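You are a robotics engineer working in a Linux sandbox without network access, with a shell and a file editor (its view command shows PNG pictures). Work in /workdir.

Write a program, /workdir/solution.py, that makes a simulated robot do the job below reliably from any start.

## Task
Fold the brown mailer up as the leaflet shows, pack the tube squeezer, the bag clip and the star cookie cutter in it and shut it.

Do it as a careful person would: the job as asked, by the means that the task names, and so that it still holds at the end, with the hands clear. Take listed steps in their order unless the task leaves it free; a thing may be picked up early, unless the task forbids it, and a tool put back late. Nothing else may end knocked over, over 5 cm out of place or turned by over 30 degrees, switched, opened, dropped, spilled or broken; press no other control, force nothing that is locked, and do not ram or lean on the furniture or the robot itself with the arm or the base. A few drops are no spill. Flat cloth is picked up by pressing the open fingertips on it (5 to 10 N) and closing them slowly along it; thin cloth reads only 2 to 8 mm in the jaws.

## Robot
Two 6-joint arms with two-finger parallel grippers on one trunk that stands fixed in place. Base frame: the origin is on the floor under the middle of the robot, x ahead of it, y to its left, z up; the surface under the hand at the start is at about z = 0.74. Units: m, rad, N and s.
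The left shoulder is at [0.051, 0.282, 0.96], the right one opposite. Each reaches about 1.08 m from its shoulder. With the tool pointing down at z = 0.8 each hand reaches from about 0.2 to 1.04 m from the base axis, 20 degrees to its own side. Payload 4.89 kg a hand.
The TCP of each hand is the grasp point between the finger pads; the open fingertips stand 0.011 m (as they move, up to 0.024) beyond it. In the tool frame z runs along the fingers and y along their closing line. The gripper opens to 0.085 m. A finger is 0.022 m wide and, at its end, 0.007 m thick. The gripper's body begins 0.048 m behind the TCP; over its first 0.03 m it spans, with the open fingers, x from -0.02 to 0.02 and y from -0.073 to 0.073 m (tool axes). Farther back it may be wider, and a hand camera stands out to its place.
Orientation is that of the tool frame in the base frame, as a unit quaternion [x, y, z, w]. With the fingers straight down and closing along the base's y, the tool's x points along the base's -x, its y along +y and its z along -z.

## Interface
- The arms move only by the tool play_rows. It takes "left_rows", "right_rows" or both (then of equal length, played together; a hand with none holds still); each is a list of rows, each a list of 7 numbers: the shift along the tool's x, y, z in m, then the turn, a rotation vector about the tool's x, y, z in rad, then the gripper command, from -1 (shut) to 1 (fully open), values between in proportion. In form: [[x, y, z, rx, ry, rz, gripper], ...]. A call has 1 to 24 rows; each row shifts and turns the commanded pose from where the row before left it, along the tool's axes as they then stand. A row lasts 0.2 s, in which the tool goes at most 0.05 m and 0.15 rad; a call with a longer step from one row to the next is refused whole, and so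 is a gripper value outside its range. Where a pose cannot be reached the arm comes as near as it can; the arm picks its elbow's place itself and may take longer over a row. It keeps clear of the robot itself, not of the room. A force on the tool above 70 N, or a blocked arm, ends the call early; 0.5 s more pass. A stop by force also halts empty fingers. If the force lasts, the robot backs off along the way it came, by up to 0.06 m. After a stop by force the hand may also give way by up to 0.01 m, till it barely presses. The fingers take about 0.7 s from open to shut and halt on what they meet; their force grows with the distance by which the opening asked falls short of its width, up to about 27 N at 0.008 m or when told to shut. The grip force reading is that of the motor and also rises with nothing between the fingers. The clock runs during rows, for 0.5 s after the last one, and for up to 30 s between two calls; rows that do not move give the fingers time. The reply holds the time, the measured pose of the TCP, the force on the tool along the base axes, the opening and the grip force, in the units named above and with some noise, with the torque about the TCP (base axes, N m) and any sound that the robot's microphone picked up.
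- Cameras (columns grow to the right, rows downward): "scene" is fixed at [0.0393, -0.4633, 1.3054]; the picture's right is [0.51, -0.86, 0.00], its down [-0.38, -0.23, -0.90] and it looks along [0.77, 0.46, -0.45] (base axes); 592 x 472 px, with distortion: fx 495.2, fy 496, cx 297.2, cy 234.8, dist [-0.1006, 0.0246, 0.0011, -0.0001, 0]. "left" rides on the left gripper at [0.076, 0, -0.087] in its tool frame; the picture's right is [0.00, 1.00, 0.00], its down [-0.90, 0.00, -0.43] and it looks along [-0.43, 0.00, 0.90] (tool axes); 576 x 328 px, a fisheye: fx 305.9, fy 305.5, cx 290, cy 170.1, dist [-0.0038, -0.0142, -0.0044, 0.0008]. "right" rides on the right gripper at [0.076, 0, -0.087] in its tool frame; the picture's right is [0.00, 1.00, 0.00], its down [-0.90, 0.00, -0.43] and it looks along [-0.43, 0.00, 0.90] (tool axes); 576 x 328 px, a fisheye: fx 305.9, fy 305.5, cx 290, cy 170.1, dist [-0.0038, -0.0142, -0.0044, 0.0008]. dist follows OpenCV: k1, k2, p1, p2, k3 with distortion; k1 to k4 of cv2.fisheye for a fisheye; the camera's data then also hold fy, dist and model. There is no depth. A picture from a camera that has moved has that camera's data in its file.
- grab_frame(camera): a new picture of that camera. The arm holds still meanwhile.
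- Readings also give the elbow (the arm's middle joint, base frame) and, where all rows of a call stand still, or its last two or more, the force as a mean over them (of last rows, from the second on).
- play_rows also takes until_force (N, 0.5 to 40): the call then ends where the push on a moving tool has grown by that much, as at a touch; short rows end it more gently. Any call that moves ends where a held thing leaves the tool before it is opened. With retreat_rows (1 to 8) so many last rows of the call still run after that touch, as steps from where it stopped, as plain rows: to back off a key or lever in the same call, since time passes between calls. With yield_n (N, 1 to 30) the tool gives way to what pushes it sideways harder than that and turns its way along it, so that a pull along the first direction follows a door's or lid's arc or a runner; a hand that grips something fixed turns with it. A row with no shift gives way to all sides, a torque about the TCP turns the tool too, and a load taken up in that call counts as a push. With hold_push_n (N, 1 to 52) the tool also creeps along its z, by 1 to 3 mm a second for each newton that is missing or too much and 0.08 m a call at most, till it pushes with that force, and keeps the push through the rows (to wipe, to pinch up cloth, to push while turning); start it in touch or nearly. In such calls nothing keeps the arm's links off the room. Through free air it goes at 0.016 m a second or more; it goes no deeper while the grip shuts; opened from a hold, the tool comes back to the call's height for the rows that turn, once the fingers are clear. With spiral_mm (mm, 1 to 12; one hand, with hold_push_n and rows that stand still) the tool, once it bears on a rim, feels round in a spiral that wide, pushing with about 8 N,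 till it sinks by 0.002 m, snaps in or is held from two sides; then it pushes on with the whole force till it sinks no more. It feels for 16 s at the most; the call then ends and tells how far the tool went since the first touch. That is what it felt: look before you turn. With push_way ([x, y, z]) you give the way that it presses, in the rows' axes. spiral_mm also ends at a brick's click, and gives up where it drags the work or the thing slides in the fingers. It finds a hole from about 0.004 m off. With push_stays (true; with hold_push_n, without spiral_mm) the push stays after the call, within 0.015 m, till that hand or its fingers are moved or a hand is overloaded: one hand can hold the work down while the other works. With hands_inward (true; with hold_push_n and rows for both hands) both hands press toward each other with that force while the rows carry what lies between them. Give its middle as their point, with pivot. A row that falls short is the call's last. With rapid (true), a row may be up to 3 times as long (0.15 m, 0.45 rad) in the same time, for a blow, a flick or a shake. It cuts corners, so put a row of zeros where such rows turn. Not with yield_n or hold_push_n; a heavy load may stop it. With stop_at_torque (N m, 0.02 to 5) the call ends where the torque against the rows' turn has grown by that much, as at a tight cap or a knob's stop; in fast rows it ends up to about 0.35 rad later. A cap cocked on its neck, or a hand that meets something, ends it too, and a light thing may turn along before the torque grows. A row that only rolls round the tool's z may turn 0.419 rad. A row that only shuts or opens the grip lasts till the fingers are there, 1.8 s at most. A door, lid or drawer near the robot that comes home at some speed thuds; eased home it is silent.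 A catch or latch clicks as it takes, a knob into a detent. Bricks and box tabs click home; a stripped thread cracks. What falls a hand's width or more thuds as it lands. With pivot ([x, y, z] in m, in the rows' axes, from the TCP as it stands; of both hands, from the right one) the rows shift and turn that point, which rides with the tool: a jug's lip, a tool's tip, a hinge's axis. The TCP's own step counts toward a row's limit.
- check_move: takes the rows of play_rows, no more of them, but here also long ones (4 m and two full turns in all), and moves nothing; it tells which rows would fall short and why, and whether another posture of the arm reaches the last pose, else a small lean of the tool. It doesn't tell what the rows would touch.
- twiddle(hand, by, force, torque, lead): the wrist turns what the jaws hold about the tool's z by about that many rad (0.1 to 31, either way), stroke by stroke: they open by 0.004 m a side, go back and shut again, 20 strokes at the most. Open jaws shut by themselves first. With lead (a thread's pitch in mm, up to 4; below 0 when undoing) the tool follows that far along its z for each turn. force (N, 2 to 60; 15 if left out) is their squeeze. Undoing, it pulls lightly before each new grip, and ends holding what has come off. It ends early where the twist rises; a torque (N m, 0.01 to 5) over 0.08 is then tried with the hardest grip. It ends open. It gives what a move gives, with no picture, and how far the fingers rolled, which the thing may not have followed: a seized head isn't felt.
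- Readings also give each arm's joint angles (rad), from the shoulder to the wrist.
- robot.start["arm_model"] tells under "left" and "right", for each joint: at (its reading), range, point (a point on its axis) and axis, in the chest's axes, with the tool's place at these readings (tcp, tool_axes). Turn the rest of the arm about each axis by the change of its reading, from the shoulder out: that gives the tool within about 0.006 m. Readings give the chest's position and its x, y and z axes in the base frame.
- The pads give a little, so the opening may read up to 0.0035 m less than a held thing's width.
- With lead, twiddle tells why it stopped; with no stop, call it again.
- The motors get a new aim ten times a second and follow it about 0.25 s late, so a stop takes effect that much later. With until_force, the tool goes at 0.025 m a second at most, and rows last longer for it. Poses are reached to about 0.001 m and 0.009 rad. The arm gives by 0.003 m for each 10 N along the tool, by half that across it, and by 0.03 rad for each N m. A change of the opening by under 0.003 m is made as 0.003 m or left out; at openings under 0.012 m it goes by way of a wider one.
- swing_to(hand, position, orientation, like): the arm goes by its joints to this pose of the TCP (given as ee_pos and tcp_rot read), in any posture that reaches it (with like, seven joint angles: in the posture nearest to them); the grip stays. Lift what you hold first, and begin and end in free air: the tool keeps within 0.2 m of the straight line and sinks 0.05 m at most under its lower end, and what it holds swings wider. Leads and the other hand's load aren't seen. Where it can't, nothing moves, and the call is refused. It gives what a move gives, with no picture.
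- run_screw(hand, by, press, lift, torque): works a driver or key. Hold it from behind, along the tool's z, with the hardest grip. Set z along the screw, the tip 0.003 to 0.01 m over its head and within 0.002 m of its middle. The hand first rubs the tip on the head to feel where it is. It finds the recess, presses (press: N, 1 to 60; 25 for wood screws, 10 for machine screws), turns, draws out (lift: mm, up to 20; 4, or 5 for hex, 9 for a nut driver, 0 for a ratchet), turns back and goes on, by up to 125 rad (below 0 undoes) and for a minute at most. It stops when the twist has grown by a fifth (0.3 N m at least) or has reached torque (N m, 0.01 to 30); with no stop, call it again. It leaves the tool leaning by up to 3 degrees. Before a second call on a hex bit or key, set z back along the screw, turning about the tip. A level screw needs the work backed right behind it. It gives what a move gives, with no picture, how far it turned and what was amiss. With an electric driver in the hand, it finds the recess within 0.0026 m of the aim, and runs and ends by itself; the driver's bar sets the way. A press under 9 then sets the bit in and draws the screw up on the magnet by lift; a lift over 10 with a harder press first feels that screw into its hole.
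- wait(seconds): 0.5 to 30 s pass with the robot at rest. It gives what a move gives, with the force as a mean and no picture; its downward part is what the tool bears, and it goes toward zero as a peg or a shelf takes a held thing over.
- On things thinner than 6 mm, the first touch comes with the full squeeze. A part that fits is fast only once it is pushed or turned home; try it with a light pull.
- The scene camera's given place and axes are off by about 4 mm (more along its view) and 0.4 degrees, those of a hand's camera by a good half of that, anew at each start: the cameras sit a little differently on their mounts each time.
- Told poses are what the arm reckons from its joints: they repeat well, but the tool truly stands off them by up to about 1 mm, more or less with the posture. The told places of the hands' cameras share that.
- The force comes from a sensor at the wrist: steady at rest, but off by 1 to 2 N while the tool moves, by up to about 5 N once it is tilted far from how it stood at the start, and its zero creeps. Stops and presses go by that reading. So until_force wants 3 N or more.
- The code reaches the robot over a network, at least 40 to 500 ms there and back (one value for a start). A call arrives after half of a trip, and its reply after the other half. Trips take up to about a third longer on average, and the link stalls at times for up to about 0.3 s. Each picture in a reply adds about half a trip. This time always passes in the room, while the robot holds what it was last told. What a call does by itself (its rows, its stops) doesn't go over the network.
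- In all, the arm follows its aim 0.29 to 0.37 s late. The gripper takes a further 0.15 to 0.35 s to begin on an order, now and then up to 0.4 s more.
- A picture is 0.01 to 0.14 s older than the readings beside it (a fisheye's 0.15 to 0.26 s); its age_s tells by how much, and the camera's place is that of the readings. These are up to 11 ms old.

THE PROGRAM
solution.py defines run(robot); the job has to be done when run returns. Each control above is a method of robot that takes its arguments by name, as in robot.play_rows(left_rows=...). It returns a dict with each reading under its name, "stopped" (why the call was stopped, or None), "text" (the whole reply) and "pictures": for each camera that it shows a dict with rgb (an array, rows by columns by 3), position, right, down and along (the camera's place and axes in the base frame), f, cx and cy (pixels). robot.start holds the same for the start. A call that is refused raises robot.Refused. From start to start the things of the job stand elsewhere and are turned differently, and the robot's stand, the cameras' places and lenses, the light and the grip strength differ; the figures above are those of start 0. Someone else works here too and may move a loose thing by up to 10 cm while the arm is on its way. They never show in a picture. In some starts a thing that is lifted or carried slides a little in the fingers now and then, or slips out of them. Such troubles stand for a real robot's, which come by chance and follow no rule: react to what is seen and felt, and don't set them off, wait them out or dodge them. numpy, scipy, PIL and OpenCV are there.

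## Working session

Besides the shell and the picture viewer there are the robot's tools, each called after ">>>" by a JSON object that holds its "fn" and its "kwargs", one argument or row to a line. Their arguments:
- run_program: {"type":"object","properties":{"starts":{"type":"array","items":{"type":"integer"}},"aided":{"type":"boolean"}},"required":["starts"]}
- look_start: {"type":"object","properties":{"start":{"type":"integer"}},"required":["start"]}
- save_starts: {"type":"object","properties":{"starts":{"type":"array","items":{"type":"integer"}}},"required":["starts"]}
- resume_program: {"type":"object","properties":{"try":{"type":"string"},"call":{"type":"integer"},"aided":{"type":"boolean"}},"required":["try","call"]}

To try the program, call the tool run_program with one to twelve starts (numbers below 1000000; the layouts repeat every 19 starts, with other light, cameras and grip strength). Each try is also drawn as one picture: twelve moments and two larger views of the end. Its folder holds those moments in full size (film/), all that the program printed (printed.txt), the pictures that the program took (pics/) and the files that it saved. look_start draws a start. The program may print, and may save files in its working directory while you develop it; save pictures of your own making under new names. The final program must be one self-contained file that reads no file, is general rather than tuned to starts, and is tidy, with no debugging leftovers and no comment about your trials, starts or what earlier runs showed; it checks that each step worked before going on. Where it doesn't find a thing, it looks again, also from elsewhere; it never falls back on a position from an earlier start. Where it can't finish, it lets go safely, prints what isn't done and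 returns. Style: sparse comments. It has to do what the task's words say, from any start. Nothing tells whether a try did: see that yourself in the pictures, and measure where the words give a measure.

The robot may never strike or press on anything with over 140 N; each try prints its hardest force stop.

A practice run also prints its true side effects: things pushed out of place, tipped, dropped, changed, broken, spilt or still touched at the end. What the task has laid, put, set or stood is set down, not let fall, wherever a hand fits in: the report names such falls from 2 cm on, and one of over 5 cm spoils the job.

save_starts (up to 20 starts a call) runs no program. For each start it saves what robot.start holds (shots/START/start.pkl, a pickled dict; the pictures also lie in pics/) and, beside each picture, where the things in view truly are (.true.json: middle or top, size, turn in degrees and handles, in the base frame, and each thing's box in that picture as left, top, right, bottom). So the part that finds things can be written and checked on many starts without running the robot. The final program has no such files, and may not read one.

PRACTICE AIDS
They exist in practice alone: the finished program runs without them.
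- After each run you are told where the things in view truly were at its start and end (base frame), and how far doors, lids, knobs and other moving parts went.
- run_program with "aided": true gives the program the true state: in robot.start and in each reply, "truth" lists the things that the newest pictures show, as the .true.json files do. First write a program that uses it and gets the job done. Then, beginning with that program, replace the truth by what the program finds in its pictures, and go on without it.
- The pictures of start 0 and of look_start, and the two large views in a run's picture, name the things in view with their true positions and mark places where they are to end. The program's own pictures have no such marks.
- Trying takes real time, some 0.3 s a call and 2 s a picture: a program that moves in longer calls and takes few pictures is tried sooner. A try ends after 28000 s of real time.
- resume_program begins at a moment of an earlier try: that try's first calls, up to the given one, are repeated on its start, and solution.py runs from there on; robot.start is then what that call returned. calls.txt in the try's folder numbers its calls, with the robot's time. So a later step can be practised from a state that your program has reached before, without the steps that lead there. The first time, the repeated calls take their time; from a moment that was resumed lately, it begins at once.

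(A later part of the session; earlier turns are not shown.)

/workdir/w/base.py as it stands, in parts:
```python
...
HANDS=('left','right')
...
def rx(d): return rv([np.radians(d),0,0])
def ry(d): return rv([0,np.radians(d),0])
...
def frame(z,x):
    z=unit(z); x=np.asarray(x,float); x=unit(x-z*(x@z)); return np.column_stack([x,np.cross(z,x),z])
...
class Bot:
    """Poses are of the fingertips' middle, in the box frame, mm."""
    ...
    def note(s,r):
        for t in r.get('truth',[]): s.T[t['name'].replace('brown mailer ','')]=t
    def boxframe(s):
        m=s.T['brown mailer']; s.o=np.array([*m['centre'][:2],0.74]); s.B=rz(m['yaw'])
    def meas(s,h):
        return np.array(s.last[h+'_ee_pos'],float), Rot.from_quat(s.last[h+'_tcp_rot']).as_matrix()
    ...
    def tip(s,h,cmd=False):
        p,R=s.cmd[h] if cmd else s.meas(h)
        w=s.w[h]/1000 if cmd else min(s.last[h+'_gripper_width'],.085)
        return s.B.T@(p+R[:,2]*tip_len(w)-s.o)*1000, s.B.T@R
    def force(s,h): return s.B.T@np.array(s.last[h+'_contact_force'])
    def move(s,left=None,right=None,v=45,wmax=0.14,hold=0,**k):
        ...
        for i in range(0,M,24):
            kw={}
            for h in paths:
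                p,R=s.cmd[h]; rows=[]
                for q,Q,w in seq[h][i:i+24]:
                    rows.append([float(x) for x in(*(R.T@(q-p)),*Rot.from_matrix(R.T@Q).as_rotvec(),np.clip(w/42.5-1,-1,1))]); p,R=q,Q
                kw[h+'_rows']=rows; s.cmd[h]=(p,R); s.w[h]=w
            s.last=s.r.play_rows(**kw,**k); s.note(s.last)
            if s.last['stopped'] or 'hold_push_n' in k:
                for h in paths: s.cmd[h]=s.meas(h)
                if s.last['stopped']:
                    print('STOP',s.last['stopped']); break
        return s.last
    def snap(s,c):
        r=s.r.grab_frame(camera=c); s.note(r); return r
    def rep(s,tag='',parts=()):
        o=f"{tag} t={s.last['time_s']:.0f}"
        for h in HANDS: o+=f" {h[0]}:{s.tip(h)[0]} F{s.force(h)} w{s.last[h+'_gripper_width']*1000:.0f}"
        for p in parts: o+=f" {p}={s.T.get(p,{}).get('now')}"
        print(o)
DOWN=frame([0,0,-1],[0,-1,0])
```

View /workdir/w/a.png

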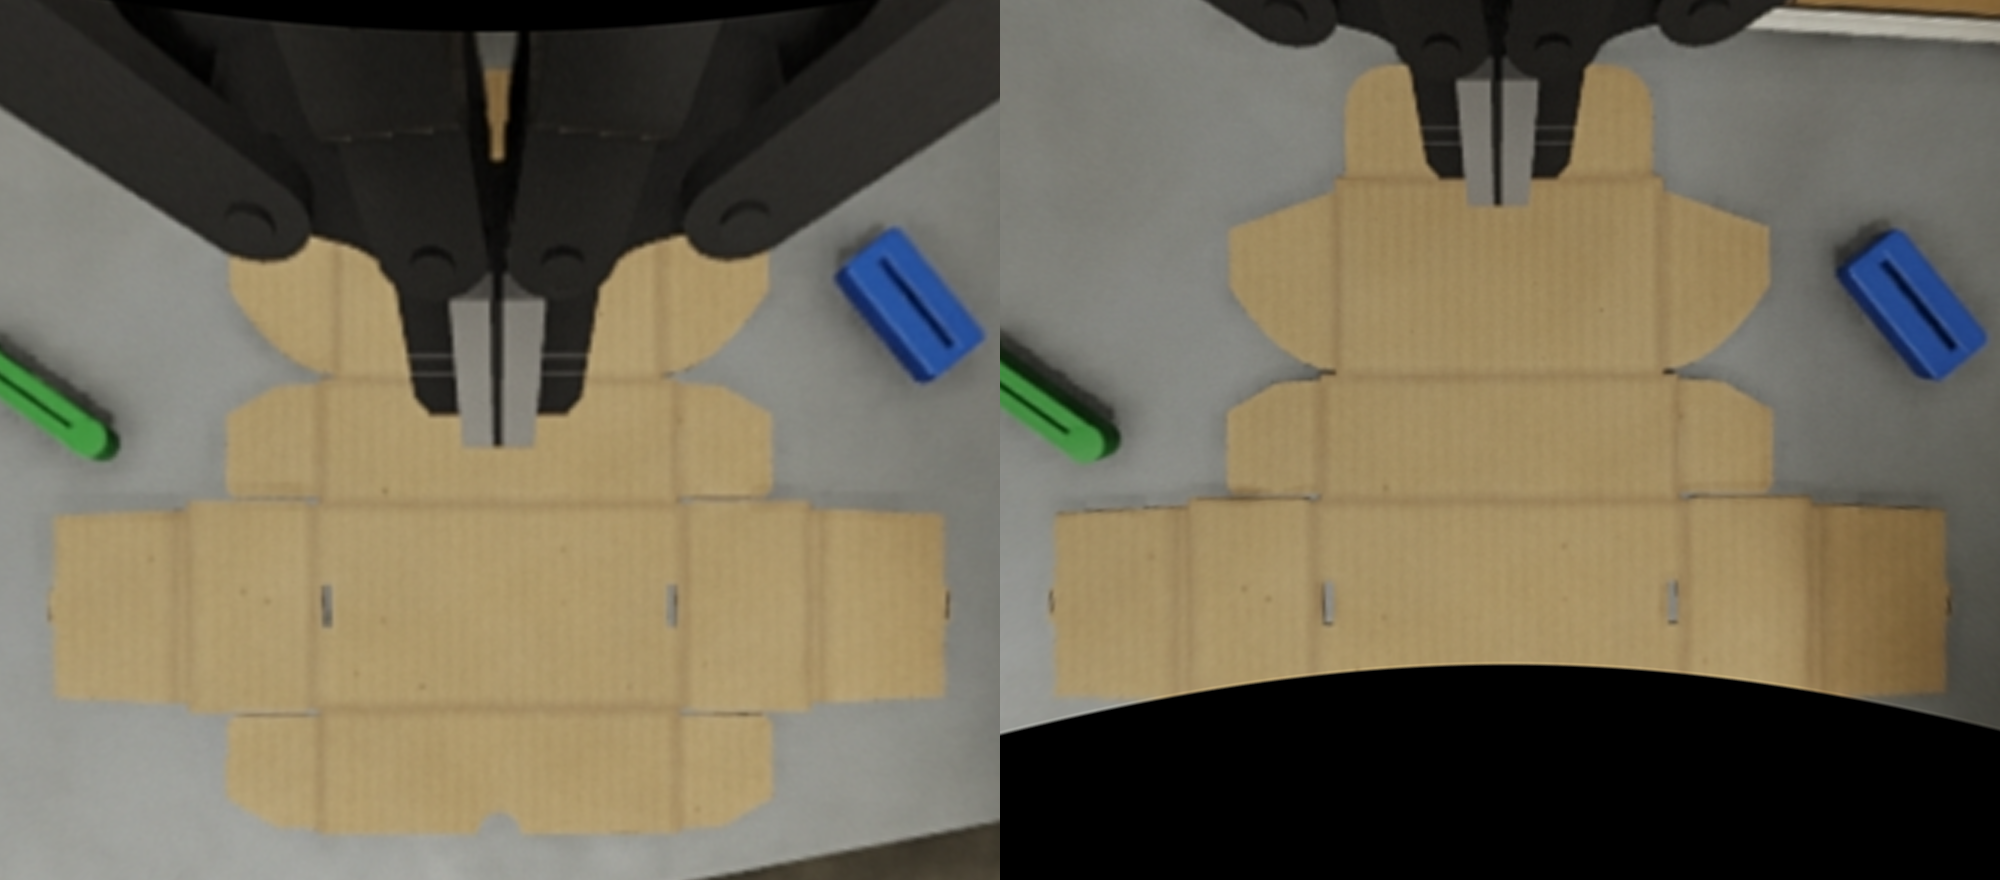

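View /workdir/runs/003_start4/pics/017_scene.png

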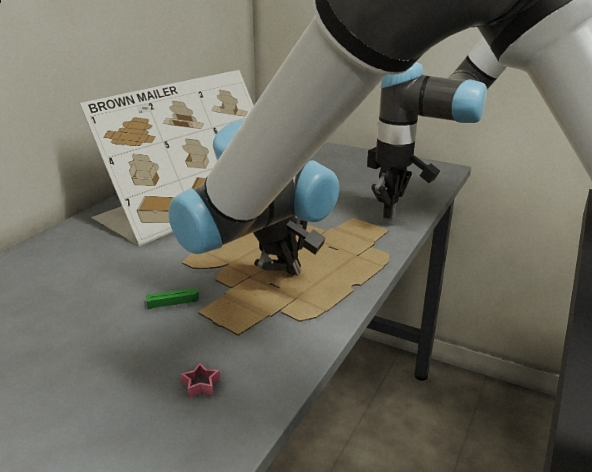

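```bash
cd /workdir; python3 - <<'E'
s=open('w/base.py').read()
s=s.replace("""            if s.last['stopped'] or 'hold_push_n' in k:
                for h in paths: s.cmd[h]=s.meas(h)
                if s.last['stopped']:
                    print('STOP',s.last['stopped']); break
""","""            ex=[l for l in s.last['text'].split('\\n') if not l.startswith(('time_s','left_','right_','chest','left joints','right joints'))]
            if ex: print('NOTE',ex)
            short=[k_ for k_ in s.last if k_ not in s.r.start and 'allow' not in k_]
            if short: print('KEYS',short)
            if s.last['stopped'] or 'hold_push_n' in k:
                for h in paths: s.cmd[h]=s.meas(h)
                if s.last['stopped']: break
            for h in paths:
                e=np.linalg.norm(s.meas(h)[0]-s.cmd[h][0])
                if e>0.003+0.0004*np.linalg.norm(s.last[h+'_contact_force']):
                    print('RESYNC',h,e); s.cmd[h]=s.meas(h)
""")
open('w/base.py','w').write(s)
E
cat w/base.py > solution.py; cat >> solution.py <<'E'
def run(robot):
    b=Bot(robot); b.boxframe()
    b.move(left=([-300,0,250],DOWN,0),right=([0,40,270],rx(-20)@DOWN,0))
    b.move(right=([0,200,200],rx(-20)@DOWN,0))
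    L=ry(-25)@DOWN
    b.move(left=([-30,0,60],L,0),right=([245,0,60],DOWN,0))
    b.move(left=([-30,0,15],L,0),right=([245,0,10],DOWN,0)); b.rep('above')
    r=b.move(right=([245,0,-5],DOWN,0),until_force=4,v=1); b.rep('table')
    for i in range(2): b.move(right=b.tip('right',True)); b.rep('still')
    r=b.move(left=([-30,0,-5],L,0),until_force=8,v=1); b.rep('base')
    b.move(left=(b.tip('left',True)[0]+[0,0,-2],L)); b.rep('still')
    z=b.tip('right')[0][2]
    P=('right inner wall','right wall top','right outer wall')
    b.move(right=([245,0,z+0.7],DOWN,0),hold=2); b.rep('up')
    b.snap('scene'); b.snap('right')
    for x in np.arange(236,225,-1.0):
        b.move(right=([x,0,z+0.7],DOWN,0),hold=2); b.rep('in',P)
        if b.force('right')[0]>3: break
    for i in range(1,12):
        b.move(right=([x-0.02*i*i,0,z+0.7+i],DOWN,0),hold=2); b.rep('lift',P)
    b.snap('scene'); b.snap('right'); b.rep('end',P)
E
```

```text
(no output)
```

>>> {"fn": "run_program", "kwargs": {
  "starts": [4],
  "aided": true
}}

```text
start 4: the program ran to its end; ended at 51 s after 33 calls; force stops 0; side effects: post mailer is still touched; picture: runs/004_start4/film.png
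truly, at the start (base frame, m): brown mailer middle [0.616, -0.037, 0.741], turned -101.0 degrees; tube squeezer middle [0.724, -0.266, 0.748], turned 28.0 degrees; brown mailer inside top [0.62, -0.038, 0.743], turned -101.0 degrees; bag clip middle [0.76, 0.167, 0.748], turned 44.0 degrees; star cookie cutter middle [0.602, 0.307, 0.748], turned 109.0 degrees; brown mailer right inner wall middle [0.58, -0.228, 0.741], turned to -0.0 degrees (shut 90.0, open 0.0); brown mailer right wall top middle [0.586, -0.194, 0.741], turned to -0.0 degrees (shut 90.0, open 0.0); brown mailer right front ear middle [0.515, -0.133, 0.741], turned to -0.0 degrees (shut 90.0, open 0.0); brown mailer right outer wall middle [0.593, -0.16, 0.741], turned to -0.0 degrees (shut 90.0, open 0.0); brown mailer left inner wall middle [0.653, 0.153, 0.741], turned to -0.0 degrees (shut 90.0, open 0.0); brown mailer right back ear middle [0.675, -0.163, 0.741], turned to 0.0 degrees (shut 90.0, open 0.0); brown mailer left wall top middle [0.647, 0.119, 0.741], turned to -0.0 degrees (shut 90.0, open 0.0); brown mailer left front ear middle [0.558, 0.088, 0.741], turned to -0.0 degrees (shut 90.0, open 0.0); brown mailer left outer wall middle [0.64, 0.085, 0.741], turned to -0.0 degrees (shut 90.0, open 0.0); brown mailer front wall middle [0.535, -0.022, 0.741], turned to 0.0 degrees (shut 90.0, open 0.0); brown mailer left back ear middle [0.718, 0.058, 0.741], turned to 0.0 degrees (shut 90.0, open 0.0)
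truly, at the end (base frame, m): brown mailer middle [0.616, -0.037, 0.741], turned -101.0 degrees; tube squeezer middle [0.724, -0.266, 0.748], turned 28.0 degrees; brown mailer inside top [0.62, -0.038, 0.743], turned -101.0 degrees; bag clip middle [0.76, 0.167, 0.748], turned 44.0 degrees; star cookie cutter middle [0.602, 0.307, 0.748], turned 109.0 degrees; brown mailer right inner wall middle [0.58, -0.228, 0.742], turned to -0.0 degrees (shut 90.0, open 0.0); brown mailer right wall top middle [0.586, -0.194, 0.742], turned to -0.0 degrees (shut 90.0, open 0.0); brown mailer left outer wall middle [0.64, 0.085, 0.741], turned to 0.0 degrees (shut 90.0, open 0.0); brown mailer front wall middle [0.535, -0.022, 0.741], turned to 0.0 degrees (shut 90.0, open 0.0); brown mailer back wall middle [0.698, -0.053, 0.741], turned to 0.0 degrees (shut 90.0, open 0.0); brown mailer right outer wall middle [0.593, -0.16, 0.742], turned to 0.0 degrees (shut 90.0, open 0.0); brown mailer left front ear middle [0.558, 0.089, 0.742], turned to 0.0 degrees (shut 90.0, open 0.0); brown mailer left back ear middle [0.718, 0.058, 0.741], turned to 0.0 degrees (shut 90.0, open 0.0); brown mailer left wall top middle [0.647, 0.119, 0.741], turned to -0.0 degrees (shut 90.0, open 0.0); brown mailer right front ear middle [0.515, -0.132, 0.742], turned to 0.0 degrees (shut 90.0, open 0.0); brown mailer right back ear middle [0.675, -0.163, 0.742], turned to 0.0 degrees (shut 90.0, open 0.0)
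truly, parts that move: brown mailer right inner wall turns from 90 (shut) to 0 (open) degrees: -0 at the start, -0 to -0 on the way, -0 at the end; brown mailer right wall top turns from 90 (shut) to 0 (open) degrees: -0 at the start, -0 to -0 on the way, -0 at the end; brown mailer right front ear turns from 90 (shut) to 0 (open) degrees: -0 at the start, -0 to -0 on the way, 0 at the end; brown mailer right outer wall turns from 90 (shut) to 0 (open) degrees: -0 at the start, -0 to -0 on the way, 0 at the end; brown mailer left inner wall turns from 90 (shut) to 0 (open) degrees: -0 at the start, -0 to -0 on the way, -0 at the end; brown mailer right back ear turns from 90 (shut) to 0 (open) degrees: 0 at the start, 0 to 0 on the way, 0 at the end; brown mailer left wall top turns from 90 (shut) to 0 (open) degrees: -0 at the start, -0 to -0 on the way, -0 at the end; brown mailer left front ear turns from 90 (shut) to 0 (open) degrees: -0 at the start, -0 to -0 on the way, 0 at the end
   0.6   2.4] F[ 3.  -0.9  4.8] w0 right inner wall=-0.0 right wall top=-0.0 right outer wall=0.0
KEYS ['left_mean force', 'right_mean force']
lift t=36 l:[-30.   -0.2   3.5] F[-0.5 -1.3  7.1] w0 r:[229.7   0.4   2.6] F[ 1.4 -0.1  2.6] w0 right inner wall=-0.0 right wall top=-0.0 right outer wall=0.0
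KEYS ['left_mean force', 'right_mean force']
lift t=38 l:[-30.   -0.2   3.5] F[-0.2 -1.4  7.3] w0 r:[229.   -0.1   2.7] F[ 0.1 -0.4  0.7] w0 right inner wall=-0.0 right wall top=-0.0 right outer wall=0.0
KEYS ['left_mean force', 'right_mean force']
lift t=39 l:[-30.   -0.2   3.5] F[-0.  -1.3  7.2] w0 r:[229.   -0.5   3.6] F[-0.4 -0.5  0.3] w0 right inner wall=-0.0 right wall top=-0.0 right outer wall=0.0
KEYS ['left_mean force', 'right_mean force']
lift t=40 l:[-30.   -0.2   3.5] F[-0.4 -1.5  7.4] w0 r:[229.   -0.3   4.9] F[-0.8 -0.3  0.5] w0 right inner wall=-0.0 right wall top=-0.0 right outer wall=0.0
KEYS ['left_mean force', 'right_mean force']
lift t=42 l:[-30.   -0.2   3.5] F[-0.6 -1.3  7.2] w0 r:[228.7  -0.1   4.8] F[-0.5 -0.2  0.3] w0 right inner wall=-0.0 right wall top=-0.0 right outer wall=0.0
KEYS ['left_mean force', 'right_mean force']
lift t=43 l:[-30.   -0.2   3.5] F[-0.5 -1.2  7.2] w0 r:[228.5   0.2   6.3] F[-0.6 -0.3  0.2] w0 right inner wall=-0.0 right wall top=-0.0 right outer wall=0.0
KEYS ['left_mean force', 'right_mean force']
lift t=45 l:[-30.   -0.2   3.5] F[-0.3 -1.3  7.3] w0 r:[228.6  -0.3   7.2] F[-0.4 -0.3  0.3] w0 right inner wall=-0.0 right wall top=-0.0 right outer wall=0.0
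KEYS ['left_mean force', 'right_mean force']
lift t=46 l:[-30.   -0.2   3.5] F[-0.4 -1.5  7.3] w0 r:[227.3  -0.1   8.2] F[-0.2 -0.1 -0.3] w0 right inner wall=-0.0 right wall top=-0.0 right outer wall=0.0
KEYS ['left_mean force', 'right_mean force']
lift t=48 l:[-30.   -0.2   3.5] F[-0.7 -1.3  7.2] w0 r:[227.5  -0.1   9.5] F[-0.2 -0.   0. ] w0 right inner wall=-0.0 right wall top=-0.0 right outer wall=0.0
KEYS ['left_mean force', 'right_mean force']
lift t=49 l:[-30.   -0.2   3.5] F[-0.7 -1.3  7.1] w0 r:[227.5  -0.4  10.6] F[-0.2 -0.4 -0.2] w0 right inner wall=-0.0 right wall top=-0.0 right outer wall=0.0
KEYS ['left_mean force', 'right_mean force']
lift t=51 l:[-30.   -0.2   3.5] F[-0.4 -1.3  7.2] w0 r:[226.6   0.1  11.8] F[-0.2 -0.6 -0.3] w0 right inner wall=-0.0 right wall top=-0.0 right outer wall=0.0
end t=51 l:[-30.   -0.2   3.5] F[-0.4 -1.3  7.2] w0 r:[226.6   0.1  11.8] F[-0.2 -0.6 -0.3] w0 right inner wall=-0.0 right wall top=-0.0 right outer wall=0.0
```

```bash
cd /workdir; grep -v KEYS runs/004_start4/printed.txt | head -24 | cut -c1-600
```

```text
NOTE ['right hand out of reach, approached as far as the arm can: row 4 (row 4: joint 3 at its end (1 is at the shoulder); short by 0.034 m and 0.0 rad)']
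RESYNC right 0.03285599299761022
above t=10 l:[-29.8  -0.4  14.4] F[-0.2 -0.9  1. ] w0 r:[245.   -1.5  10.9] F[-0.2 -0.5 -0.5] w0
NOTE ["stopped in row 14 (right hand): the force on the tool changed by as much as was asked; the commanded pose now lies on the row's line, as far along as the tool got"]
table t=14 l:[-29.8  -0.4  14.3] F[-0.5 -0.9  0.6] w0 r:[245.   -1.2  -0.4] F[-0.5 -0.2  0.3] w0
still t=15 l:[-29.8  -0.4  14.3] F[-0.5 -0.7  0.7] w0 r:[245.   -1.1  -0.4] F[-0.4  0.   0.4] w0
still t=16 l:[-29.8  -0.4  14.3] F[-0.3 -0.8  1. ] w0 r:[245.   -1.1  -0.4] F[-0.2 -0.7  0.4] w0
NOTE ["stopped in row 17 (left hand): the force on the tool changed by as much as was asked; the commanded pose now lies on the row's line, as far along as the tool got"]
base t=20 l:[-30.   -0.3   4. ] F[-0.1 -0.4  3.1] w0 r:[245.1  -1.   -0.4] F[-0.3 -0.1  0.4] w0
still t=21 l:[-30.   -0.3   3.5] F[-0.4 -1.8  7.1] w0 r:[245.   -1.2  -0.4] F[ 0.1 -0.6  0.5] w0
up t=22 l:[-30.   -0.3   3.5] F[-0.3 -1.7  7.2] w0 r:[245.2   0.4   1. ] F[ 0.2 -1.1 -0.6] w0
in t=24 l:[-30.   -0.3   3.5] F[-0.8 -1.8  7.2] w0 r:[236.3  -0.6   0.8] F[ 0.3 -0.3 -0.2] w0 right inner wall=-0.0 right wall top=-0.0 right outer wall=0.0
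in t=26 l:[-30.   -0.3   3.5] F[-0.5 -1.7  7.4] w0 r:[235.5   0.3  -0.2] F[-0.3 -0.2 -0.7] w0 right inner wall=-0.0 right wall top=-0.0 right outer wall=0.0
in t=27 l:[-30.   -0.3   3.5] F[-0.2 -1.5  7.2] w0 r:[234.4   0.1   0.2] F[ 0.4 -0.1 -0.1] w0 right inner wall=-0.0 right wall top=-0.0 right outer wall=0.0
in t=29 l:[-30.   -0.3   3.5] F[-0.3 -1.3  7.3] w0 r:[232.9   0.2   0.6] F[ 0.6 -0.6  0.8] w0 right inner wall=-0.0 right wall top=-0.0 right outer wall=0.0
in t=30 l:[-30.   -0.3   3.5] F[-0.4 -1.3  7. ] w0 r:[232.9   0.2   0.6] F[ 0.2 -0.9  1.1] w0 right inner wall=-0.0 right wall top=-0.0 right outer wall=0.0
in t=32 l:[-30.   -0.3   3.5] F[-0.5 -1.5  7.1] w0 r:[232.    0.3   2.1] F[ 1.8 -0.8  3.1] w0 right inner wall=-0.0 right wall top=-0.0 right outer wall=0.0
in t=33 l:[-30.   -0.3   3.5] F[-0.6 -1.2  7.1] w0 r:[231.4   0.5   1.9] F[ 2.5 -2.1  4.7] w0 right inner wall=-0.0 right wall top=-0.0 right outer wall=0.0
in t=35 l:[-30.   -0.2   3.5] F[-0.4 -1.2  7. ] w0 r:[230.    0.6   2.4] F[ 3.  -0.9  4.8] w0 right inner wall=-0.0 right wall top=-0.0 right outer wall=0.0
lift t=36 l:[-30.   -0.2   3.5] F[-0.5 -1.3  7.1] w0 r:[229.7   0.4   2.6] F[ 1.4 -0.1  2.6] w0 right inner wall=-0.0 right wall top=-0.0 right outer wall=0.0
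lift t=38 l:[-30.   -0.2   3.5] F[-0.2 -1.4  7.3] w0 r:[229.   -0.1   2.7] F[ 0.1 -0.4  0.7] w0 right inner wall=-0.0 right wall top=-0.0 right outer wall=0.0
lift t=39 l:[-30.   -0.2   3.5] F[-0.  -1.3  7.2] w0 r:[229.   -0.5   3.6] F[-0.4 -0.5  0.3] w0 right inner wall=-0.0 right wall top=-0.0 right outer wall=0.0
lift t=40 l:[-30.   -0.2   3.5] F[-0.4 -1.5  7.4] w0 r:[229.   -0.3   4.9] F[-0.8 -0.3  0.5] w0 right inner wall=-0.0 right wall top=-0.0 right outer wall=0.0
lift t=42 l:[-30.   -0.2   3.5] F[-0.6 -1.3  7.2] w0 r:[228.7  -0.1   4.8] F[-0.5 -0.2  0.3] w0 right inner wall=-0.0 right wall top=-0.0 right outer wall=0.0
```

```bash
cd /workdir; python3 - <<'E'
s=open('w/base.py').read()
s=s.replace("""            short=[k_ for k_ in s.last if k_ not in s.r.start and 'allow' not in k_]
            if short: print('KEYS',short)
""","")
s=s.replace("if ex: print('NOTE',ex)","if ex: print('NOTE',[e.replace('the force on the tool changed by as much as was asked; the commanded pose now lies on the row\\'s line, as far along as the tool got','touch') for e in ex])")
s=s.replace("    def force(s,h): return s.B.T@np.array(s.last[h+'_contact_force'])","    def force(s,h): return s.B.T@np.array(s.last.get(h+'_mean force',s.last[h+'_contact_force']))")
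s=s.replace("""    def rep(s,tag='',parts=()):
        o=f"{tag} t={s.last['time_s']:.0f}"
        for h in HANDS:""","""    def rep(s,tag='',parts=(),hands=HANDS):
        o=f"{tag} t={s.last['time_s']:.0f}"
        for h in hands:""")
s=s.replace("""o+=f" {p}={s.T.get(p,{}).get('now')}\"""","""o+=f" {''.join(w[0] for w in p.split())}={s.T.get(p,{}).get('now')}\"""")
open('w/base.py','w').write(s)
E
cat w/base.py > solution.py; cat >> solution.py <<'E'
def run(robot):
    b=Bot(robot); b.boxframe()
    L=ry(-25)@DOWN
    b.move(left=([-30,0,60],L,0),right=([245,0,60],DOWN,85))
    b.move(left=([-30,0,10],L,0))
    b.move(left=([-30,0,-5],L,0),until_force=8,v=1)
    b.move(left=(b.tip('left',True)[0]+[0,0,-3],L)); b.rep('still')
    P=('right inner wall','right wall top','right outer wall')
    b.snap('scene')
    H=('right',)
    for tilt in (10,25):
        R=ry(tilt)@DOWN
        # point: inner corner of the outer finger
        out=R[:,1]*np.sign(R[0,1])
        def at(x,z): return (np.array([x,-25,z])-out*42.5,R,85)
        b.move(right=at(235,15))
        b.move(right=at(235,-5),until_force=4,v=1); b.rep('table',hands=H)
        z=(b.tip('right')[0]+out*42.5)[2]; print(z)
        b.move(right=at(235,z+0.5),hold=2); b.rep('up',hands=H)
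        for x in np.arange(226,215,-1.0):
            b.move(right=at(x,z+0.5),hold=2); b.rep(f'in {x}',P,H)
            if b.force('right')[0]>3: break
        for i in range(1,12):
            b.move(right=at(x-0.02*i*i,z+0.5+i),hold=2); b.rep('lift',P,H)
        b.snap('scene'); b.snap('right'); b.rep('end',P)
        b.move(right=at(240,20))
E
```

```text
(no output)
```

>>> {"fn": "run_program", "kwargs": {
  "starts": [4],
  "aided": true
}}

```text
start 4: the program ran to its end; ended at 89 s after 61 calls; force stops 0; side effects: post mailer is still touched; picture: runs/005_start4/film.png
truly, at the start (base frame, m): brown mailer middle [0.616, -0.037, 0.741], turned -101.0 degrees; tube squeezer middle [0.724, -0.266, 0.748], turned 28.0 degrees; brown mailer inside top [0.62, -0.038, 0.743], turned -101.0 degrees; bag clip middle [0.76, 0.167, 0.748], turned 44.0 degrees; star cookie cutter middle [0.602, 0.307, 0.748], turned 109.0 degrees; brown mailer right inner wall middle [0.58, -0.228, 0.741], turned to -0.0 degrees (shut 90.0, open 0.0); brown mailer right wall top middle [0.586, -0.194, 0.741], turned to -0.0 degrees (shut 90.0, open 0.0); brown mailer right front ear middle [0.515, -0.133, 0.741], turned to -0.0 degrees (shut 90.0, open 0.0); brown mailer right outer wall middle [0.593, -0.16, 0.741], turned to -0.0 degrees (shut 90.0, open 0.0); brown mailer left inner wall middle [0.653, 0.153, 0.741], turned to -0.0 degrees (shut 90.0, open 0.0); brown mailer right back ear middle [0.675, -0.163, 0.741], turned to 0.0 degrees (shut 90.0, open 0.0); brown mailer left wall top middle [0.647, 0.119, 0.741], turned to -0.0 degrees (shut 90.0, open 0.0); brown mailer left front ear middle [0.558, 0.088, 0.741], turned to -0.0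 degrees (shut 90.0, open 0.0); brown mailer left outer wall middle [0.64, 0.085, 0.741], turned to -0.0 degrees (shut 90.0, open 0.0); brown mailer front wall middle [0.535, -0.022, 0.741], turned to 0.0 degrees (shut 90.0, open 0.0); brown mailer left back ear middle [0.718, 0.058, 0.741], turned to 0.0 degrees (shut 90.0, open 0.0)
truly, at the end (base frame, m): brown mailer middle [0.62, -0.03, 0.741], turned -101.0 degrees; tube squeezer middle [0.724, -0.266, 0.748], turned 28.0 degrees; brown mailer inside top [0.624, -0.031, 0.743], turned -101.0 degrees; bag clip middle [0.76, 0.167, 0.748], turned 44.0 degrees; star cookie cutter middle [0.602, 0.307, 0.748], turned 109.0 degrees; brown mailer right inner wall middle [0.581, -0.22, 0.743], turned to 0.4 degrees (shut 90.0, open 0.0); brown mailer right wall top middle [0.588, -0.187, 0.742], turned to 0.5 degrees (shut 90.0, open 0.0); brown mailer front wall middle [0.539, -0.014, 0.742], turned to 0.0 degrees (shut 90.0, open 0.0); brown mailer back wall middle [0.701, -0.046, 0.741], turned to 0.0 degrees (shut 90.0, open 0.0); brown mailer left outer wall middle [0.644, 0.093, 0.742], turned to 0.0 degrees (shut 90.0, open 0.0); brown mailer right outer wall middle [0.595, -0.153, 0.742], turned to 0.5 degrees (shut 90.0, open 0.0); brown mailer left front ear middle [0.562, 0.096, 0.742], turned to 0.0 degrees (shut 90.0, open 0.0); brown mailer left back ear middle [0.722, 0.064, 0.742], turned to 0.0 degrees (shut 90.0, open 0.0); brown mailer right front ear middle [0.518, -0.124, 0.742], turned to -0.0 degrees (shut 90.0, open 0.0); brown mailer left wall top middle [0.651, 0.127, 0.742], turned to -0.0 degrees (shut 90.0, open 0.0); brown mailer right back ear middle [0.677, -0.156, 0.741], turned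 to 0.0 degrees (shut 90.0, open 0.0)
truly, parts that move: brown mailer right inner wall turns from 90 (shut) to 0 (open) degrees: -0 at the start, -0 to 0.4 on the way, 0.4 at the end; brown mailer right wall top turns from 90 (shut) to 0 (open) degrees: -0 at the start, -0 to 0.5 on the way, 0.5 at the end; brown mailer right front ear turns from 90 (shut) to 0 (open) degrees: -0 at the start, -0 to -0 on the way, -0 at the end; brown mailer right outer wall turns from 90 (shut) to 0 (open) degrees: -0 at the start, -0 to 1.7 on the way, 0.5 at the end; brown mailer left inner wall turns from 90 (shut) to 0 (open) degrees: -0 at the start, -0 to -0 on the way, -0 at the end; brown mailer right back ear turns from 90 (shut) to 0 (open) degrees: 0 at the start, 0 to 0 on the way, 0 at the end; brown mailer left wall top turns from 90 (shut) to 0 (open) degrees: -0 at the start, -0 to -0 on the way, -0 at the end; brown mailer left front ear turns from 90 (shut) to 0 (open) degrees: -0 at the start, -0 to -0 on the way, 0 at the end
w=0.4 rwt=0.5 row=0.6
lift t=42 r:[172.7 -24.1  15.8] F[ 0.1 -0.1 -0.2] w85 riw=0.4 rwt=0.5 row=0.6
lift t=44 r:[172.6 -24.1  16.9] F[ 0.  -0.2 -0.7] w85 riw=0.4 rwt=0.5 row=0.6
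lift t=45 r:[172.2 -24.6  17.4] F[-0.1 -0.5 -0.3] w85 riw=0.4 rwt=0.5 row=0.6
lift t=47 r:[172.  -24.7  18.8] F[-0.3 -0.4 -0.3] w85 riw=0.4 rwt=0.5 row=0.6
end t=47 l:[-30.4   0.2   3.8] F[-0.  -0.3  2.6] w0 r:[172.  -24.7  18.8] F[-0.3 -0.4 -0.3] w85 riw=0.4 rwt=0.5 row=0.6
NOTE ['stopped in row 17 (right hand): touch']
table t=54 r:[196.3 -24.7  19.4] F[0.7 0.2 1.8] w85
1.460583590822754
up t=55 r:[196.3 -24.7  19.7] F[0.4 0.2 1.4] w85
in 226.0 t=56 r:[187.2 -24.6  20. ] F[ 1.1 -0.2 -0.4] w85 riw=0.4 rwt=0.5 row=0.6
in 225.0 t=58 r:[185.6 -24.5  20.2] F[ 1.7 -0.3 -0.1] w85 riw=0.4 rwt=0.5 row=0.6
in 224.0 t=59 r:[185.7 -24.3  20.2] F[ 1.7 -0.3 -0. ] w85 riw=0.4 rwt=0.5 row=0.6
in 223.0 t=61 r:[184.3 -24.3  20. ] F[ 1.4 -0.4  0.2] w85 riw=0.4 rwt=0.5 row=0.6
in 222.0 t=62 r:[183.5 -25.   20.1] F[ 1.1 -0.4  0.4] w85 riw=0.4 rwt=0.5 row=0.6
in 221.0 t=64 r:[182.2 -24.7  20.2] F[ 1.1 -0.3  0.3] w85 riw=0.4 rwt=0.5 row=0.6
in 220.0 t=65 r:[180.7 -24.4  20.1] F[ 1.3 -0.5  0.5] w85 riw=0.4 rwt=0.5 row=0.6
in 219.0 t=66 r:[180.8 -24.4  20.1] F[ 1.4 -0.6  0.5] w85 riw=0.4 rwt=0.5 row=0.6
in 218.0 t=68 r:[179.3 -24.6  20.1] F[ 1.4 -0.3  0.4] w85 riw=0.4 rwt=0.5 row=0.6
in 217.0 t=69 r:[178.6 -25.1  20.3] F[ 1.1 -0.3  0.4] w85 riw=0.4 rwt=0.5 row=0.6
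in 216.0 t=71 r:[177.  -24.8  20.3] F[ 0.8 -0.2  0.1] w85 riw=0.4 rwt=0.5 row=0.6
lift t=72 r:[177.1 -24.8  20.3] F[ 0.8 -0.2  0. ] w85 riw=0.4 rwt=0.5 row=0.6
lift t=74 r:[177.3 -24.8  22.1] F[ 0.7 -0.3 -0.5] w85 riw=0.4 rwt=0.5 row=0.6
lift t=75 r:[177.3 -24.8  23.1] F[ 0.7 -0.3 -0.3] w85 riw=0.4 rwt=0.5 row=0.5
lift t=77 r:[177.1 -24.9  24.1] F[ 0.8 -0.5 -0.3] w85 riw=0.4 rwt=0.5 row=0.5
lift t=78 r:[177.2 -24.9  25.3] F[ 0.9 -0.5 -0.2] w85 riw=0.4 rwt=0.5 row=0.5
lift t=80 r:[177.2 -24.9  25.3] F[ 1.  -0.5 -0.1] w85 riw=0.4 rwt=0.5 row=0.5
lift t=81 r:[175.7 -24.5  26.8] F[ 0.7 -0.  -0.2] w85 riw=0.4 rwt=0.5 row=0.5
lift t=82 r:[175.7 -24.7  28.1] F[ 1.1 -0.4  0.3] w85 riw=0.4 rwt=0.5 row=0.5
lift t=84 r:[175.8 -24.5  28.9] F[ 1.1 -0.1  0.5] w85 riw=0.4 rwt=0.5 row=0.5
lift t=85 r:[175.6 -24.5  30. ] F[ 1.1 -0.2  0.1] w85 riw=0.4 rwt=0.5 row=0.5
lift t=87 r:[174.8 -24.6  30.8] F[ 0.9 -0.4  0.1] w85 riw=0.4 rwt=0.5 row=0.5
end t=87 l:[-30.5   0.1   4. ] F[ 0.1 -0.3  1.2] w0 r:[174.8 -24.6  30.8] F[ 0.9 -0.4  0.1] w85 riw=0.4 rwt=0.5 row=0.5
```

```bash
cd /workdir; cat $(ls -d runs/* | tail -1)/printed.txt | cut -c1-200
```

```text
NOTE ['stopped in row 12 (left hand): touch']
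still t=8 l:[-30.4   0.2   3.6] F[ 0.1 -1.8  7.6] w0 r:[245.1  -0.3  60.3] F[-0.5  0.1 -0.3] w85
NOTE ['stopped in row 18 (right hand): touch']
table t=14 r:[193.7 -25.8   7.7] F[-0.5 -0.8  0.9] w85
0.3622316524095597
up t=15 r:[193.  -24.8   7.5] F[ 0.3 -0.5  0.4] w85
in 226.0 t=16 r:[183.8 -24.5   7.7] F[ 0.2 -0.5  0.2] w85 riw=-0.0 rwt=-0.0 row=0.0
in 225.0 t=18 r:[183.8 -24.5   7.7] F[ 0.3 -0.6 -0. ] w85 riw=-0.0 rwt=-0.0 row=0.0
in 224.0 t=19 r:[182.5 -24.4   7.8] F[ 0.2 -0.3  0. ] w85 riw=-0.0 rwt=-0.0 row=0.0
in 223.0 t=21 r:[181.2 -24.4   8. ] F[ 1.4 -0.3  0.2] w85 riw=-0.0 rwt=-0.0 row=0.0
in 222.0 t=22 r:[180.  -24.1   8. ] F[ 1.8 -0.   0.1] w85 riw=0.0 rwt=0.0 row=0.0
in 221.0 t=24 r:[179.4 -24.9   7.9] F[ 1.4 -0.  -0.1] w85 riw=0.0 rwt=0.0 row=0.0
in 220.0 t=25 r:[178.3 -24.7   8.1] F[2.  0.5 0.3] w85 riw=0.1 rwt=0.1 row=0.0
in 219.0 t=26 r:[177.1 -24.6   8.1] F[2.  0.5 0.3] w85 riw=0.1 rwt=0.1 row=-0.0
in 218.0 t=28 r:[176.  -24.4   8. ] F[1.7 0.4 0. ] w85 riw=0.1 rwt=0.1 row=-0.0
in 217.0 t=29 r:[175.2 -24.2   8.2] F[1.4 0.1 1. ] w85 riw=0.0 rwt=-0.0 row=0.0
in 216.0 t=31 r:[174.2 -24.1   8.3] F[ 2.  -0.3 -0.1] w85 riw=0.0 rwt=0.0 row=0.0
lift t=32 r:[174.2 -24.1   8.3] F[ 2.1 -0.3 -0.1] w85 riw=0.0 rwt=0.0 row=0.0
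lift t=34 r:[174.2 -24.3   9.1] F[ 0.8 -0.3 -0.1] w85 riw=0.0 rwt=0.0 row=0.5
lift t=35 r:[174.3 -24.4  10.5] F[ 0.5 -0.6 -0.3] w85 riw=0.0 rwt=0.0 row=0.9
lift t=36 r:[173.9 -24.9  11.2] F[ 1.6 -0.4 -0.1] w85 riw=0.2 rwt=0.3 row=1.1
lift t=38 r:[173.6 -24.4  13.2] F[ 1.3 -0.1 -0.2] w85 riw=0.4 rwt=0.5 row=1.7
lift t=39 r:[173.7 -24.2  14.3] F[ 1.  -0.1 -0.4] w85 riw=0.4 rwt=0.5 row=0.6
lift t=41 r:[173.  -24.7  15.1] F[ 0.9 -0.1 -0.1] w85 riw=0.4 rwt=0.5 row=0.6
lift t=42 r:[172.7 -24.1  15.8] F[ 0.1 -0.1 -0.2] w85 riw=0.4 rwt=0.5 row=0.6
lift t=44 r:[172.6 -24.1  16.9] F[ 0.  -0.2 -0.7] w85 riw=0.4 rwt=0.5 row=0.6
lift t=45 r:[172.2 -24.6  17.4] F[-0.1 -0.5 -0.3] w85 riw=0.4 rwt=0.5 row=0.6
lift t=47 r:[172.  -24.7  18.8] F[-0.3 -0.4 -0.3] w85 riw=0.4 rwt=0.5 row=0.6
end t=47 l:[-30.4   0.2   3.8] F[-0.  -0.3  2.6] w0 r:[172.  -24.7  18.8] F[-0.3 -0.4 -0.3] w85 riw=0.4 rwt=0.5 row=0.6
NOTE ['stopped in row 17 (right hand): touch']
table t=54 r:[196.3 -24.7  19.4] F[0.7 0.2 1.8] w85
1.460583590822754
up t=55 r:[196.3 -24.7  19.7] F[0.4 0.2 1.4] w85
in 226.0 t=56 r:[187.2 -24.6  20. ] F[ 1.1 -0.2 -0.4] w85 riw=0.4 rwt=0.5 row=0.6
in 225.0 t=58 r:[185.6 -24.5  20.2] F[ 1.7 -0.3 -0.1] w85 riw=0.4 rwt=0.5 row=0.6
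in 224.0 t=59 r:[185.7 -24.3  20.2] F[ 1.7 -0.3 -0. ] w85 riw=0.4 rwt=0.5 row=0.6
in 223.0 t=61 r:[184.3 -24.3  20. ] F[ 1.4 -0.4  0.2] w85 riw=0.4 rwt=0.5 row=0.6
in 222.0 t=62 r:[183.5 -25.   20.1] F[ 1.1 -0.4  0.4] w85 riw=0.4 rwt=0.5 row=0.6
in 221.0 t=64 r:[182.2 -24.7  20.2] F[ 1.1 -0.3  0.3] w85 riw=0.4 rwt=0.5 row=0.6
in 220.0 t=65 r:[180.7 -24.4  20.1] F[ 1.3 -0.5  0.5] w85 riw=0.4 rwt=0.5 row=0.6
in 219.0 t=66 r:[180.8 -24.4  20.1] F[ 1.4 -0.6  0.5] w85 riw=0.4 rwt=0.5 row=0.6
in 218.0 t=68 r:[179.3 -24.6  20.1] F[ 1.4 -0.3  0.4] w85 riw=0.4 rwt=0.5 row=0.6
in 217.0 t=69 r:[178.6 -25.1  20.3] F[ 1.1 -0.3  0.4] w85 riw=0.4 rwt=0.5 row=0.6
in 216.0 t=71 r:[177.  -24.8  20.3] F[ 0.8 -0.2  0.1] w85 riw=0.4 rwt=0.5 row=0.6
lift t=72 r:[177.1 -24.8  20.3] F[ 0.8 -0.2  0. ] w85 riw=0.4 rwt=0.5 row=0.6
lift t=74 r:[177.3 -24.8  22.1] F[ 0.7 -0.3 -0.5] w85 riw=0.4 rwt=0.5 row=0.6
lift t=75 r:[177.3 -24.8  23.1] F[ 0.7 -0.3 -0.3] w85 riw=0.4 rwt=0.5 row=0.5
lift t=77 r:[177.1 -24.9  24.1] F[ 0.8 -0.5 -0.3] w85 riw=0.4 rwt=0.5 row=0.5
lift t=78 r:[177.2 -24.9  25.3] F[ 0.9 -0.5 -0.2] w85 riw=0.4 rwt=0.5 row=0.5
lift t=80 r:[177.2 -24.9  25.3] F[ 1.  -0.5 -0.1] w85 riw=0.4 rwt=0.5 row=0.5
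lift t=81 r:[175.7 -24.5  26.8] F[ 0.7 -0.  -0.2] w85 riw=0.4 rwt=0.5 row=0.5
lift t=82 r:[175.7 -24.7  28.1] F[ 1.1 -0.4  0.3] w85 riw=0.4 rwt=0.5 row=0.5
lift t=84 r:[175.8 -24.5  28.9] F[ 1.1 -0.1  0.5] w85 riw=0.4 rwt=0.5 row=0.5
lift t=85 r:[175.6 -24.5  30. ] F[ 1.1 -0.2  0.1] w85 riw=0.4 rwt=0.5 row=0.5
lift t=87 r:[174.8 -24.6  30.8] F[ 0.9 -0.4  0.1] w85 riw=0.4 rwt=0.5 row=0.5
end t=87 l:[-30.5   0.1   4. ] F[ 0.1 -0.3  1.2] w0 r:[174.8 -24.6  30.8] F[ 0.9 -0.4  0.1] w85 riw=0.4 rwt=0.5 row=0.5
```

```bash
cd /workdir; cat w/base.py > solution.py; cat >> solution.py <<'E'
def run(robot):
    b=Bot(robot); b.boxframe()
    L=ry(-25)@DOWN
    b.move(left=([-30,0,60],L,0),right=([245,0,60],DOWN,85))
    b.move(left=([-30,0,10],L,0))
    b.move(left=([-30,0,-5],L,0),until_force=8,v=1)
    b.move(left=(b.tip('left',True)[0]+[0,0,-6],L),hold=2); b.rep('still')
    P=('right inner wall','right wall top','right outer wall')
    b.snap('scene')
    H=('right',)
    for tilt in (10,):
        R=ry(tilt)@DOWN
        out=R[:,1]*np.sign(R[0,1])
        def at(x,z): return (np.array([x,-25,z])-out*42.5,R,85)
        b.move(right=at(235,15))
        z=0.5
        b.move(right=at(235,z),hold=2); b.rep('up',hands=H)
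        for x in np.arange(224,215,-1.0):
            b.move(right=at(x,z),hold=2); b.rep(f'in {x}',P,H)
            if b.force('right')[0]>4: break
        for i in range(2,30,2):
            b.move(right=at(x-0.012*i*i,z+i),hold=2); b.rep(f'lift {i}',P,H)
        b.snap('scene'); b.snap('right'); b.rep('end',P)
E
```

```text
(no output)
```

>>> {"fn": "run_program", "kwargs": {
  "starts": [4],
  "aided": true
}}

```text
start 4: the program ran to its end; ended at 35 s after 25 calls; force stops 0; side effects: post mailer is still touched; post mailer right inner is still touched; picture: runs/006_start4/film.png
truly, at the start (base frame, m): brown mailer middle [0.616, -0.037, 0.741], turned -101.0 degrees; tube squeezer middle [0.724, -0.266, 0.748], turned 28.0 degrees; brown mailer inside top [0.62, -0.038, 0.743], turned -101.0 degrees; bag clip middle [0.76, 0.167, 0.748], turned 44.0 degrees; star cookie cutter middle [0.602, 0.307, 0.748], turned 109.0 degrees; brown mailer right inner wall middle [0.58, -0.228, 0.741], turned to -0.0 degrees (shut 90.0, open 0.0); brown mailer right wall top middle [0.586, -0.194, 0.741], turned to -0.0 degrees (shut 90.0, open 0.0); brown mailer right front ear middle [0.515, -0.133, 0.741], turned to -0.0 degrees (shut 90.0, open 0.0); brown mailer right outer wall middle [0.593, -0.16, 0.741], turned to -0.0 degrees (shut 90.0, open 0.0); brown mailer left inner wall middle [0.653, 0.153, 0.741], turned to -0.0 degrees (shut 90.0, open 0.0); brown mailer right back ear middle [0.675, -0.163, 0.741], turned to 0.0 degrees (shut 90.0, open 0.0); brown mailer left wall top middle [0.647, 0.119, 0.741], turned to -0.0 degrees (shut 90.0, open 0.0); brown mailer left front ear middle [0.558, 0.088, 0.741], turned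 to -0.0 degrees (shut 90.0, open 0.0); brown mailer left outer wall middle [0.64, 0.085, 0.741], turned to -0.0 degrees (shut 90.0, open 0.0); brown mailer front wall middle [0.535, -0.022, 0.741], turned to 0.0 degrees (shut 90.0, open 0.0); brown mailer left back ear middle [0.718, 0.058, 0.741], turned to 0.0 degrees (shut 90.0, open 0.0)
truly, at the end (base frame, m): brown mailer middle [0.617, -0.037, 0.741], turned -101.0 degrees; tube squeezer middle [0.724, -0.266, 0.748], turned 28.0 degrees; brown mailer inside top [0.621, -0.038, 0.743], turned -101.0 degrees; bag clip middle [0.76, 0.167, 0.748], turned 44.0 degrees; star cookie cutter middle [0.602, 0.307, 0.748], turned 109.0 degrees; brown mailer right inner wall middle [0.581, -0.224, 0.757], turned to 13.7 degrees (shut 90.0, open 0.0); brown mailer right wall top middle [0.587, -0.194, 0.742], turned to 13.2 degrees (shut 90.0, open 0.0); brown mailer right outer wall middle [0.594, -0.159, 0.741], turned to -0.0 degrees (shut 90.0, open 0.0); brown mailer left outer wall middle [0.641, 0.086, 0.741], turned to 0.0 degrees (shut 90.0, open 0.0); brown mailer front wall middle [0.536, -0.021, 0.741], turned to 0.0 degrees (shut 90.0, open 0.0); brown mailer back wall middle [0.699, -0.052, 0.741], turned to 0.0 degrees (shut 90.0, open 0.0); brown mailer right front ear middle [0.516, -0.132, 0.742], turned to 0.0 degrees (shut 90.0, open 0.0); brown mailer left front ear middle [0.558, 0.089, 0.742], turned to 0.0 degrees (shut 90.0, open 0.0); brown mailer left back ear middle [0.719, 0.058, 0.742], turned to 0.0 degrees (shut 90.0, open 0.0); brown mailer left wall top middle [0.647, 0.12, 0.742], turned to -0.0 degrees (shut 90.0, open 0.0); brown mailer right back ear middle [0.676, -0.163, 0.742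], turned to 0.0 degrees (shut 90.0, open 0.0)
truly, parts that move: brown mailer right inner wall turns from 90 (shut) to 0 (open) degrees: -0 at the start, -0 to 13.7 on the way, 13.7 at the end; brown mailer right wall top turns from 90 (shut) to 0 (open) degrees: -0 at the start, -0 to 13.2 on the way, 13.2 at the end; brown mailer right front ear turns from 90 (shut) to 0 (open) degrees: -0 at the start, -0 to -0 on the way, 0 at the end; brown mailer right outer wall turns from 90 (shut) to 0 (open) degrees: -0 at the start, -0 to 1.8 on the way, -0 at the end; brown mailer left inner wall turns from 90 (shut) to 0 (open) degrees: -0 at the start, -0 to -0 on the way, -0 at the end; brown mailer right back ear turns from 90 (shut) to 0 (open) degrees: 0 at the start, 0 to 0 on the way, 0 at the end; brown mailer left wall top turns from 90 (shut) to 0 (open) degrees: -0 at the start, -0 to -0 on the way, -0 at the end; brown mailer left front ear turns from 90 (shut) to 0 (open) degrees: -0 at the start, -0 to -0 on the way, 0 at the end
NOTE ['stopped in row 12 (left hand): touch']
still t=8 l:[-30.3   0.2   3.1] F[-0.1 -3.1 12.8] w0 r:[244.9  -0.4  60.5] F[ 0.2 -0.3 -0.6] w85
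up t=11 r:[192.8 -25.3   8.8] F[-0.  -0.3 -0.4] w85
in 224.0 t=13 r:[181.9 -25.5   8. ] F[ 0.8 -0.7  0.3] w85 riw=-0.0 rwt=-0.0 row=0.0
in 223.0 t=14 r:[181.7 -25.3   8.2] F[ 4.2 -0.6 -0.1] w85 riw=0.0 rwt=0.0 row=0.1
lift 2 t=16 r:[181.7 -25.3  10.8] F[ 5.  -0.8 -0.3] w85 riw=0.7 rwt=0.8 row=0.4
lift 4 t=17 r:[181.4 -24.9  12.2] F[ 4.1 -1.   0. ] w85 riw=0.9 rwt=1.0 row=0.9
lift 6 t=18 r:[181.1 -24.8  14.8] F[ 4.6 -0.9 -0.4] w85 riw=2.1 rwt=2.1 row=0.9
lift 8 t=20 r:[180.8 -24.5  16.2] F[ 4.6 -1.2 -0.4] w85 riw=2.5 rwt=2.6 row=1.1
lift 10 t=21 r:[180.7 -24.7  18.7] F[ 4.3 -1.4 -0.1] w85 riw=2.9 rwt=3.1 row=1.7
lift 12 t=23 r:[180.7 -24.6  19.9] F[ 4.5 -0.7 -0.2] w85 riw=3.4 rwt=3.5 row=1.8
lift 14 t=24 r:[179.6 -24.9  22.6] F[ 5.6 -0.2  0.1] w85 riw=4.7 rwt=4.7 row=1.8
lift 16 t=26 r:[179.2 -24.9  24.3] F[ 6.2 -0.   0.5] w85 riw=5.6 rwt=5.6 row=1.7
lift 18 t=27 r:[178.7 -24.7  27. ] F[ 6.5 -1.1  0.6] w85 riw=7.2 rwt=7.2 row=1.4
lift 20 t=29 r:[177.5 -24.8  29. ] F[ 6.1 -0.7  0.7] w85 riw=8.5 rwt=8.4 row=1.1
lift 22 t=30 r:[176.7 -24.6  30.8] F[ 6.3 -2.1  1.1] w85 riw=9.9 rwt=9.8 row=0.6
lift 24 t=32 r:[176.1 -24.6  32.6] F[ 6.5 -0.8  1. ] w85 riw=10.5 rwt=10.5 row=0.8
lift 26 t=33 r:[174.7 -24.4  34.4] F[ 6.8 -0.8  1.7] w85 riw=12.6 rwt=12.2 row=-0.0
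lift 28 t=34 r:[173.3 -24.8  36.7] F[ 7.6 -1.2  2.2] w85 riw=13.7 rwt=13.2 row=-0.0
end t=34 l:[-30.9   0.7   3.1] F[-1.8 -1.  12.9] w0 r:[173.3 -24.8  36.7] F[ 7.6 -1.2  2.2] w85 riw=13.7 rwt=13.2 row=-0.0
```

```bash
cd /workdir; cat w/base.py > solution.py; cat >> solution.py <<'E'
def run(robot):
    b=Bot(robot); b.boxframe()
    L=ry(-30)@DOWN
    R=rx(10)@frame([0,0,-1],[1,0,0])
    out=-R[:,1]*np.sign(R[1,1])
    b.move(left=([-60,25,60],L,0),right=([60,-90,80],R,85))
    b.move(left=([-60,25,10],L,0))
    b.move(left=([-60,25,-5],L,0),until_force=8,v=1)
    b.move(left=(b.tip('left',True)[0]+[0,0,-7],L),hold=2); b.rep('still')
    P=('front wall',)
    b.snap('scene');b.snap('right')
    H=('right',)
    def at(y,z): return (np.array([50,y,z])-out*42.5,R,85)
    b.move(right=at(-122,15))
    z=0.5
    b.move(right=at(-122,z),hold=2); b.rep('up',hands=H)
    for y in np.arange(-116,-105,1.0):
        b.move(right=at(y,z),hold=2); b.rep(f'in {y}',P,H)
        if b.force('right')[1]<-3: break
    r=-y-51.5
    def arc(a,dr=0):
        a=np.radians(a); drop=min(12,max(0,(a-0.25)*15))
        return at(-51.5-(r+dr)*np.cos(a)-drop*0.17,z+(r+dr)*np.sin(a)-drop)
    a0=0
    for top in (20,45,70,90,110,130):
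        for a in np.linspace(a0,top,5)[1:]:
            b.move(right=arc(a),hold=2); b.rep(f'lift {a}',P,H)
        for a in top-np.array([5,10,15,20,30,40]):
            if a<12: break
            b.move(right=arc(a),hold=2); b.rep(f'   back {a}',P,H); a0=a
    b.last=robot.wait(seconds=10); b.note(b.last); b.rep('wait',P,H)
    b.last=robot.wait(seconds=30); b.note(b.last); b.rep('wait',P,H)
    b.snap('scene'); b.snap('right'); b.rep('end',P)
E
```

```text
(no output)
```

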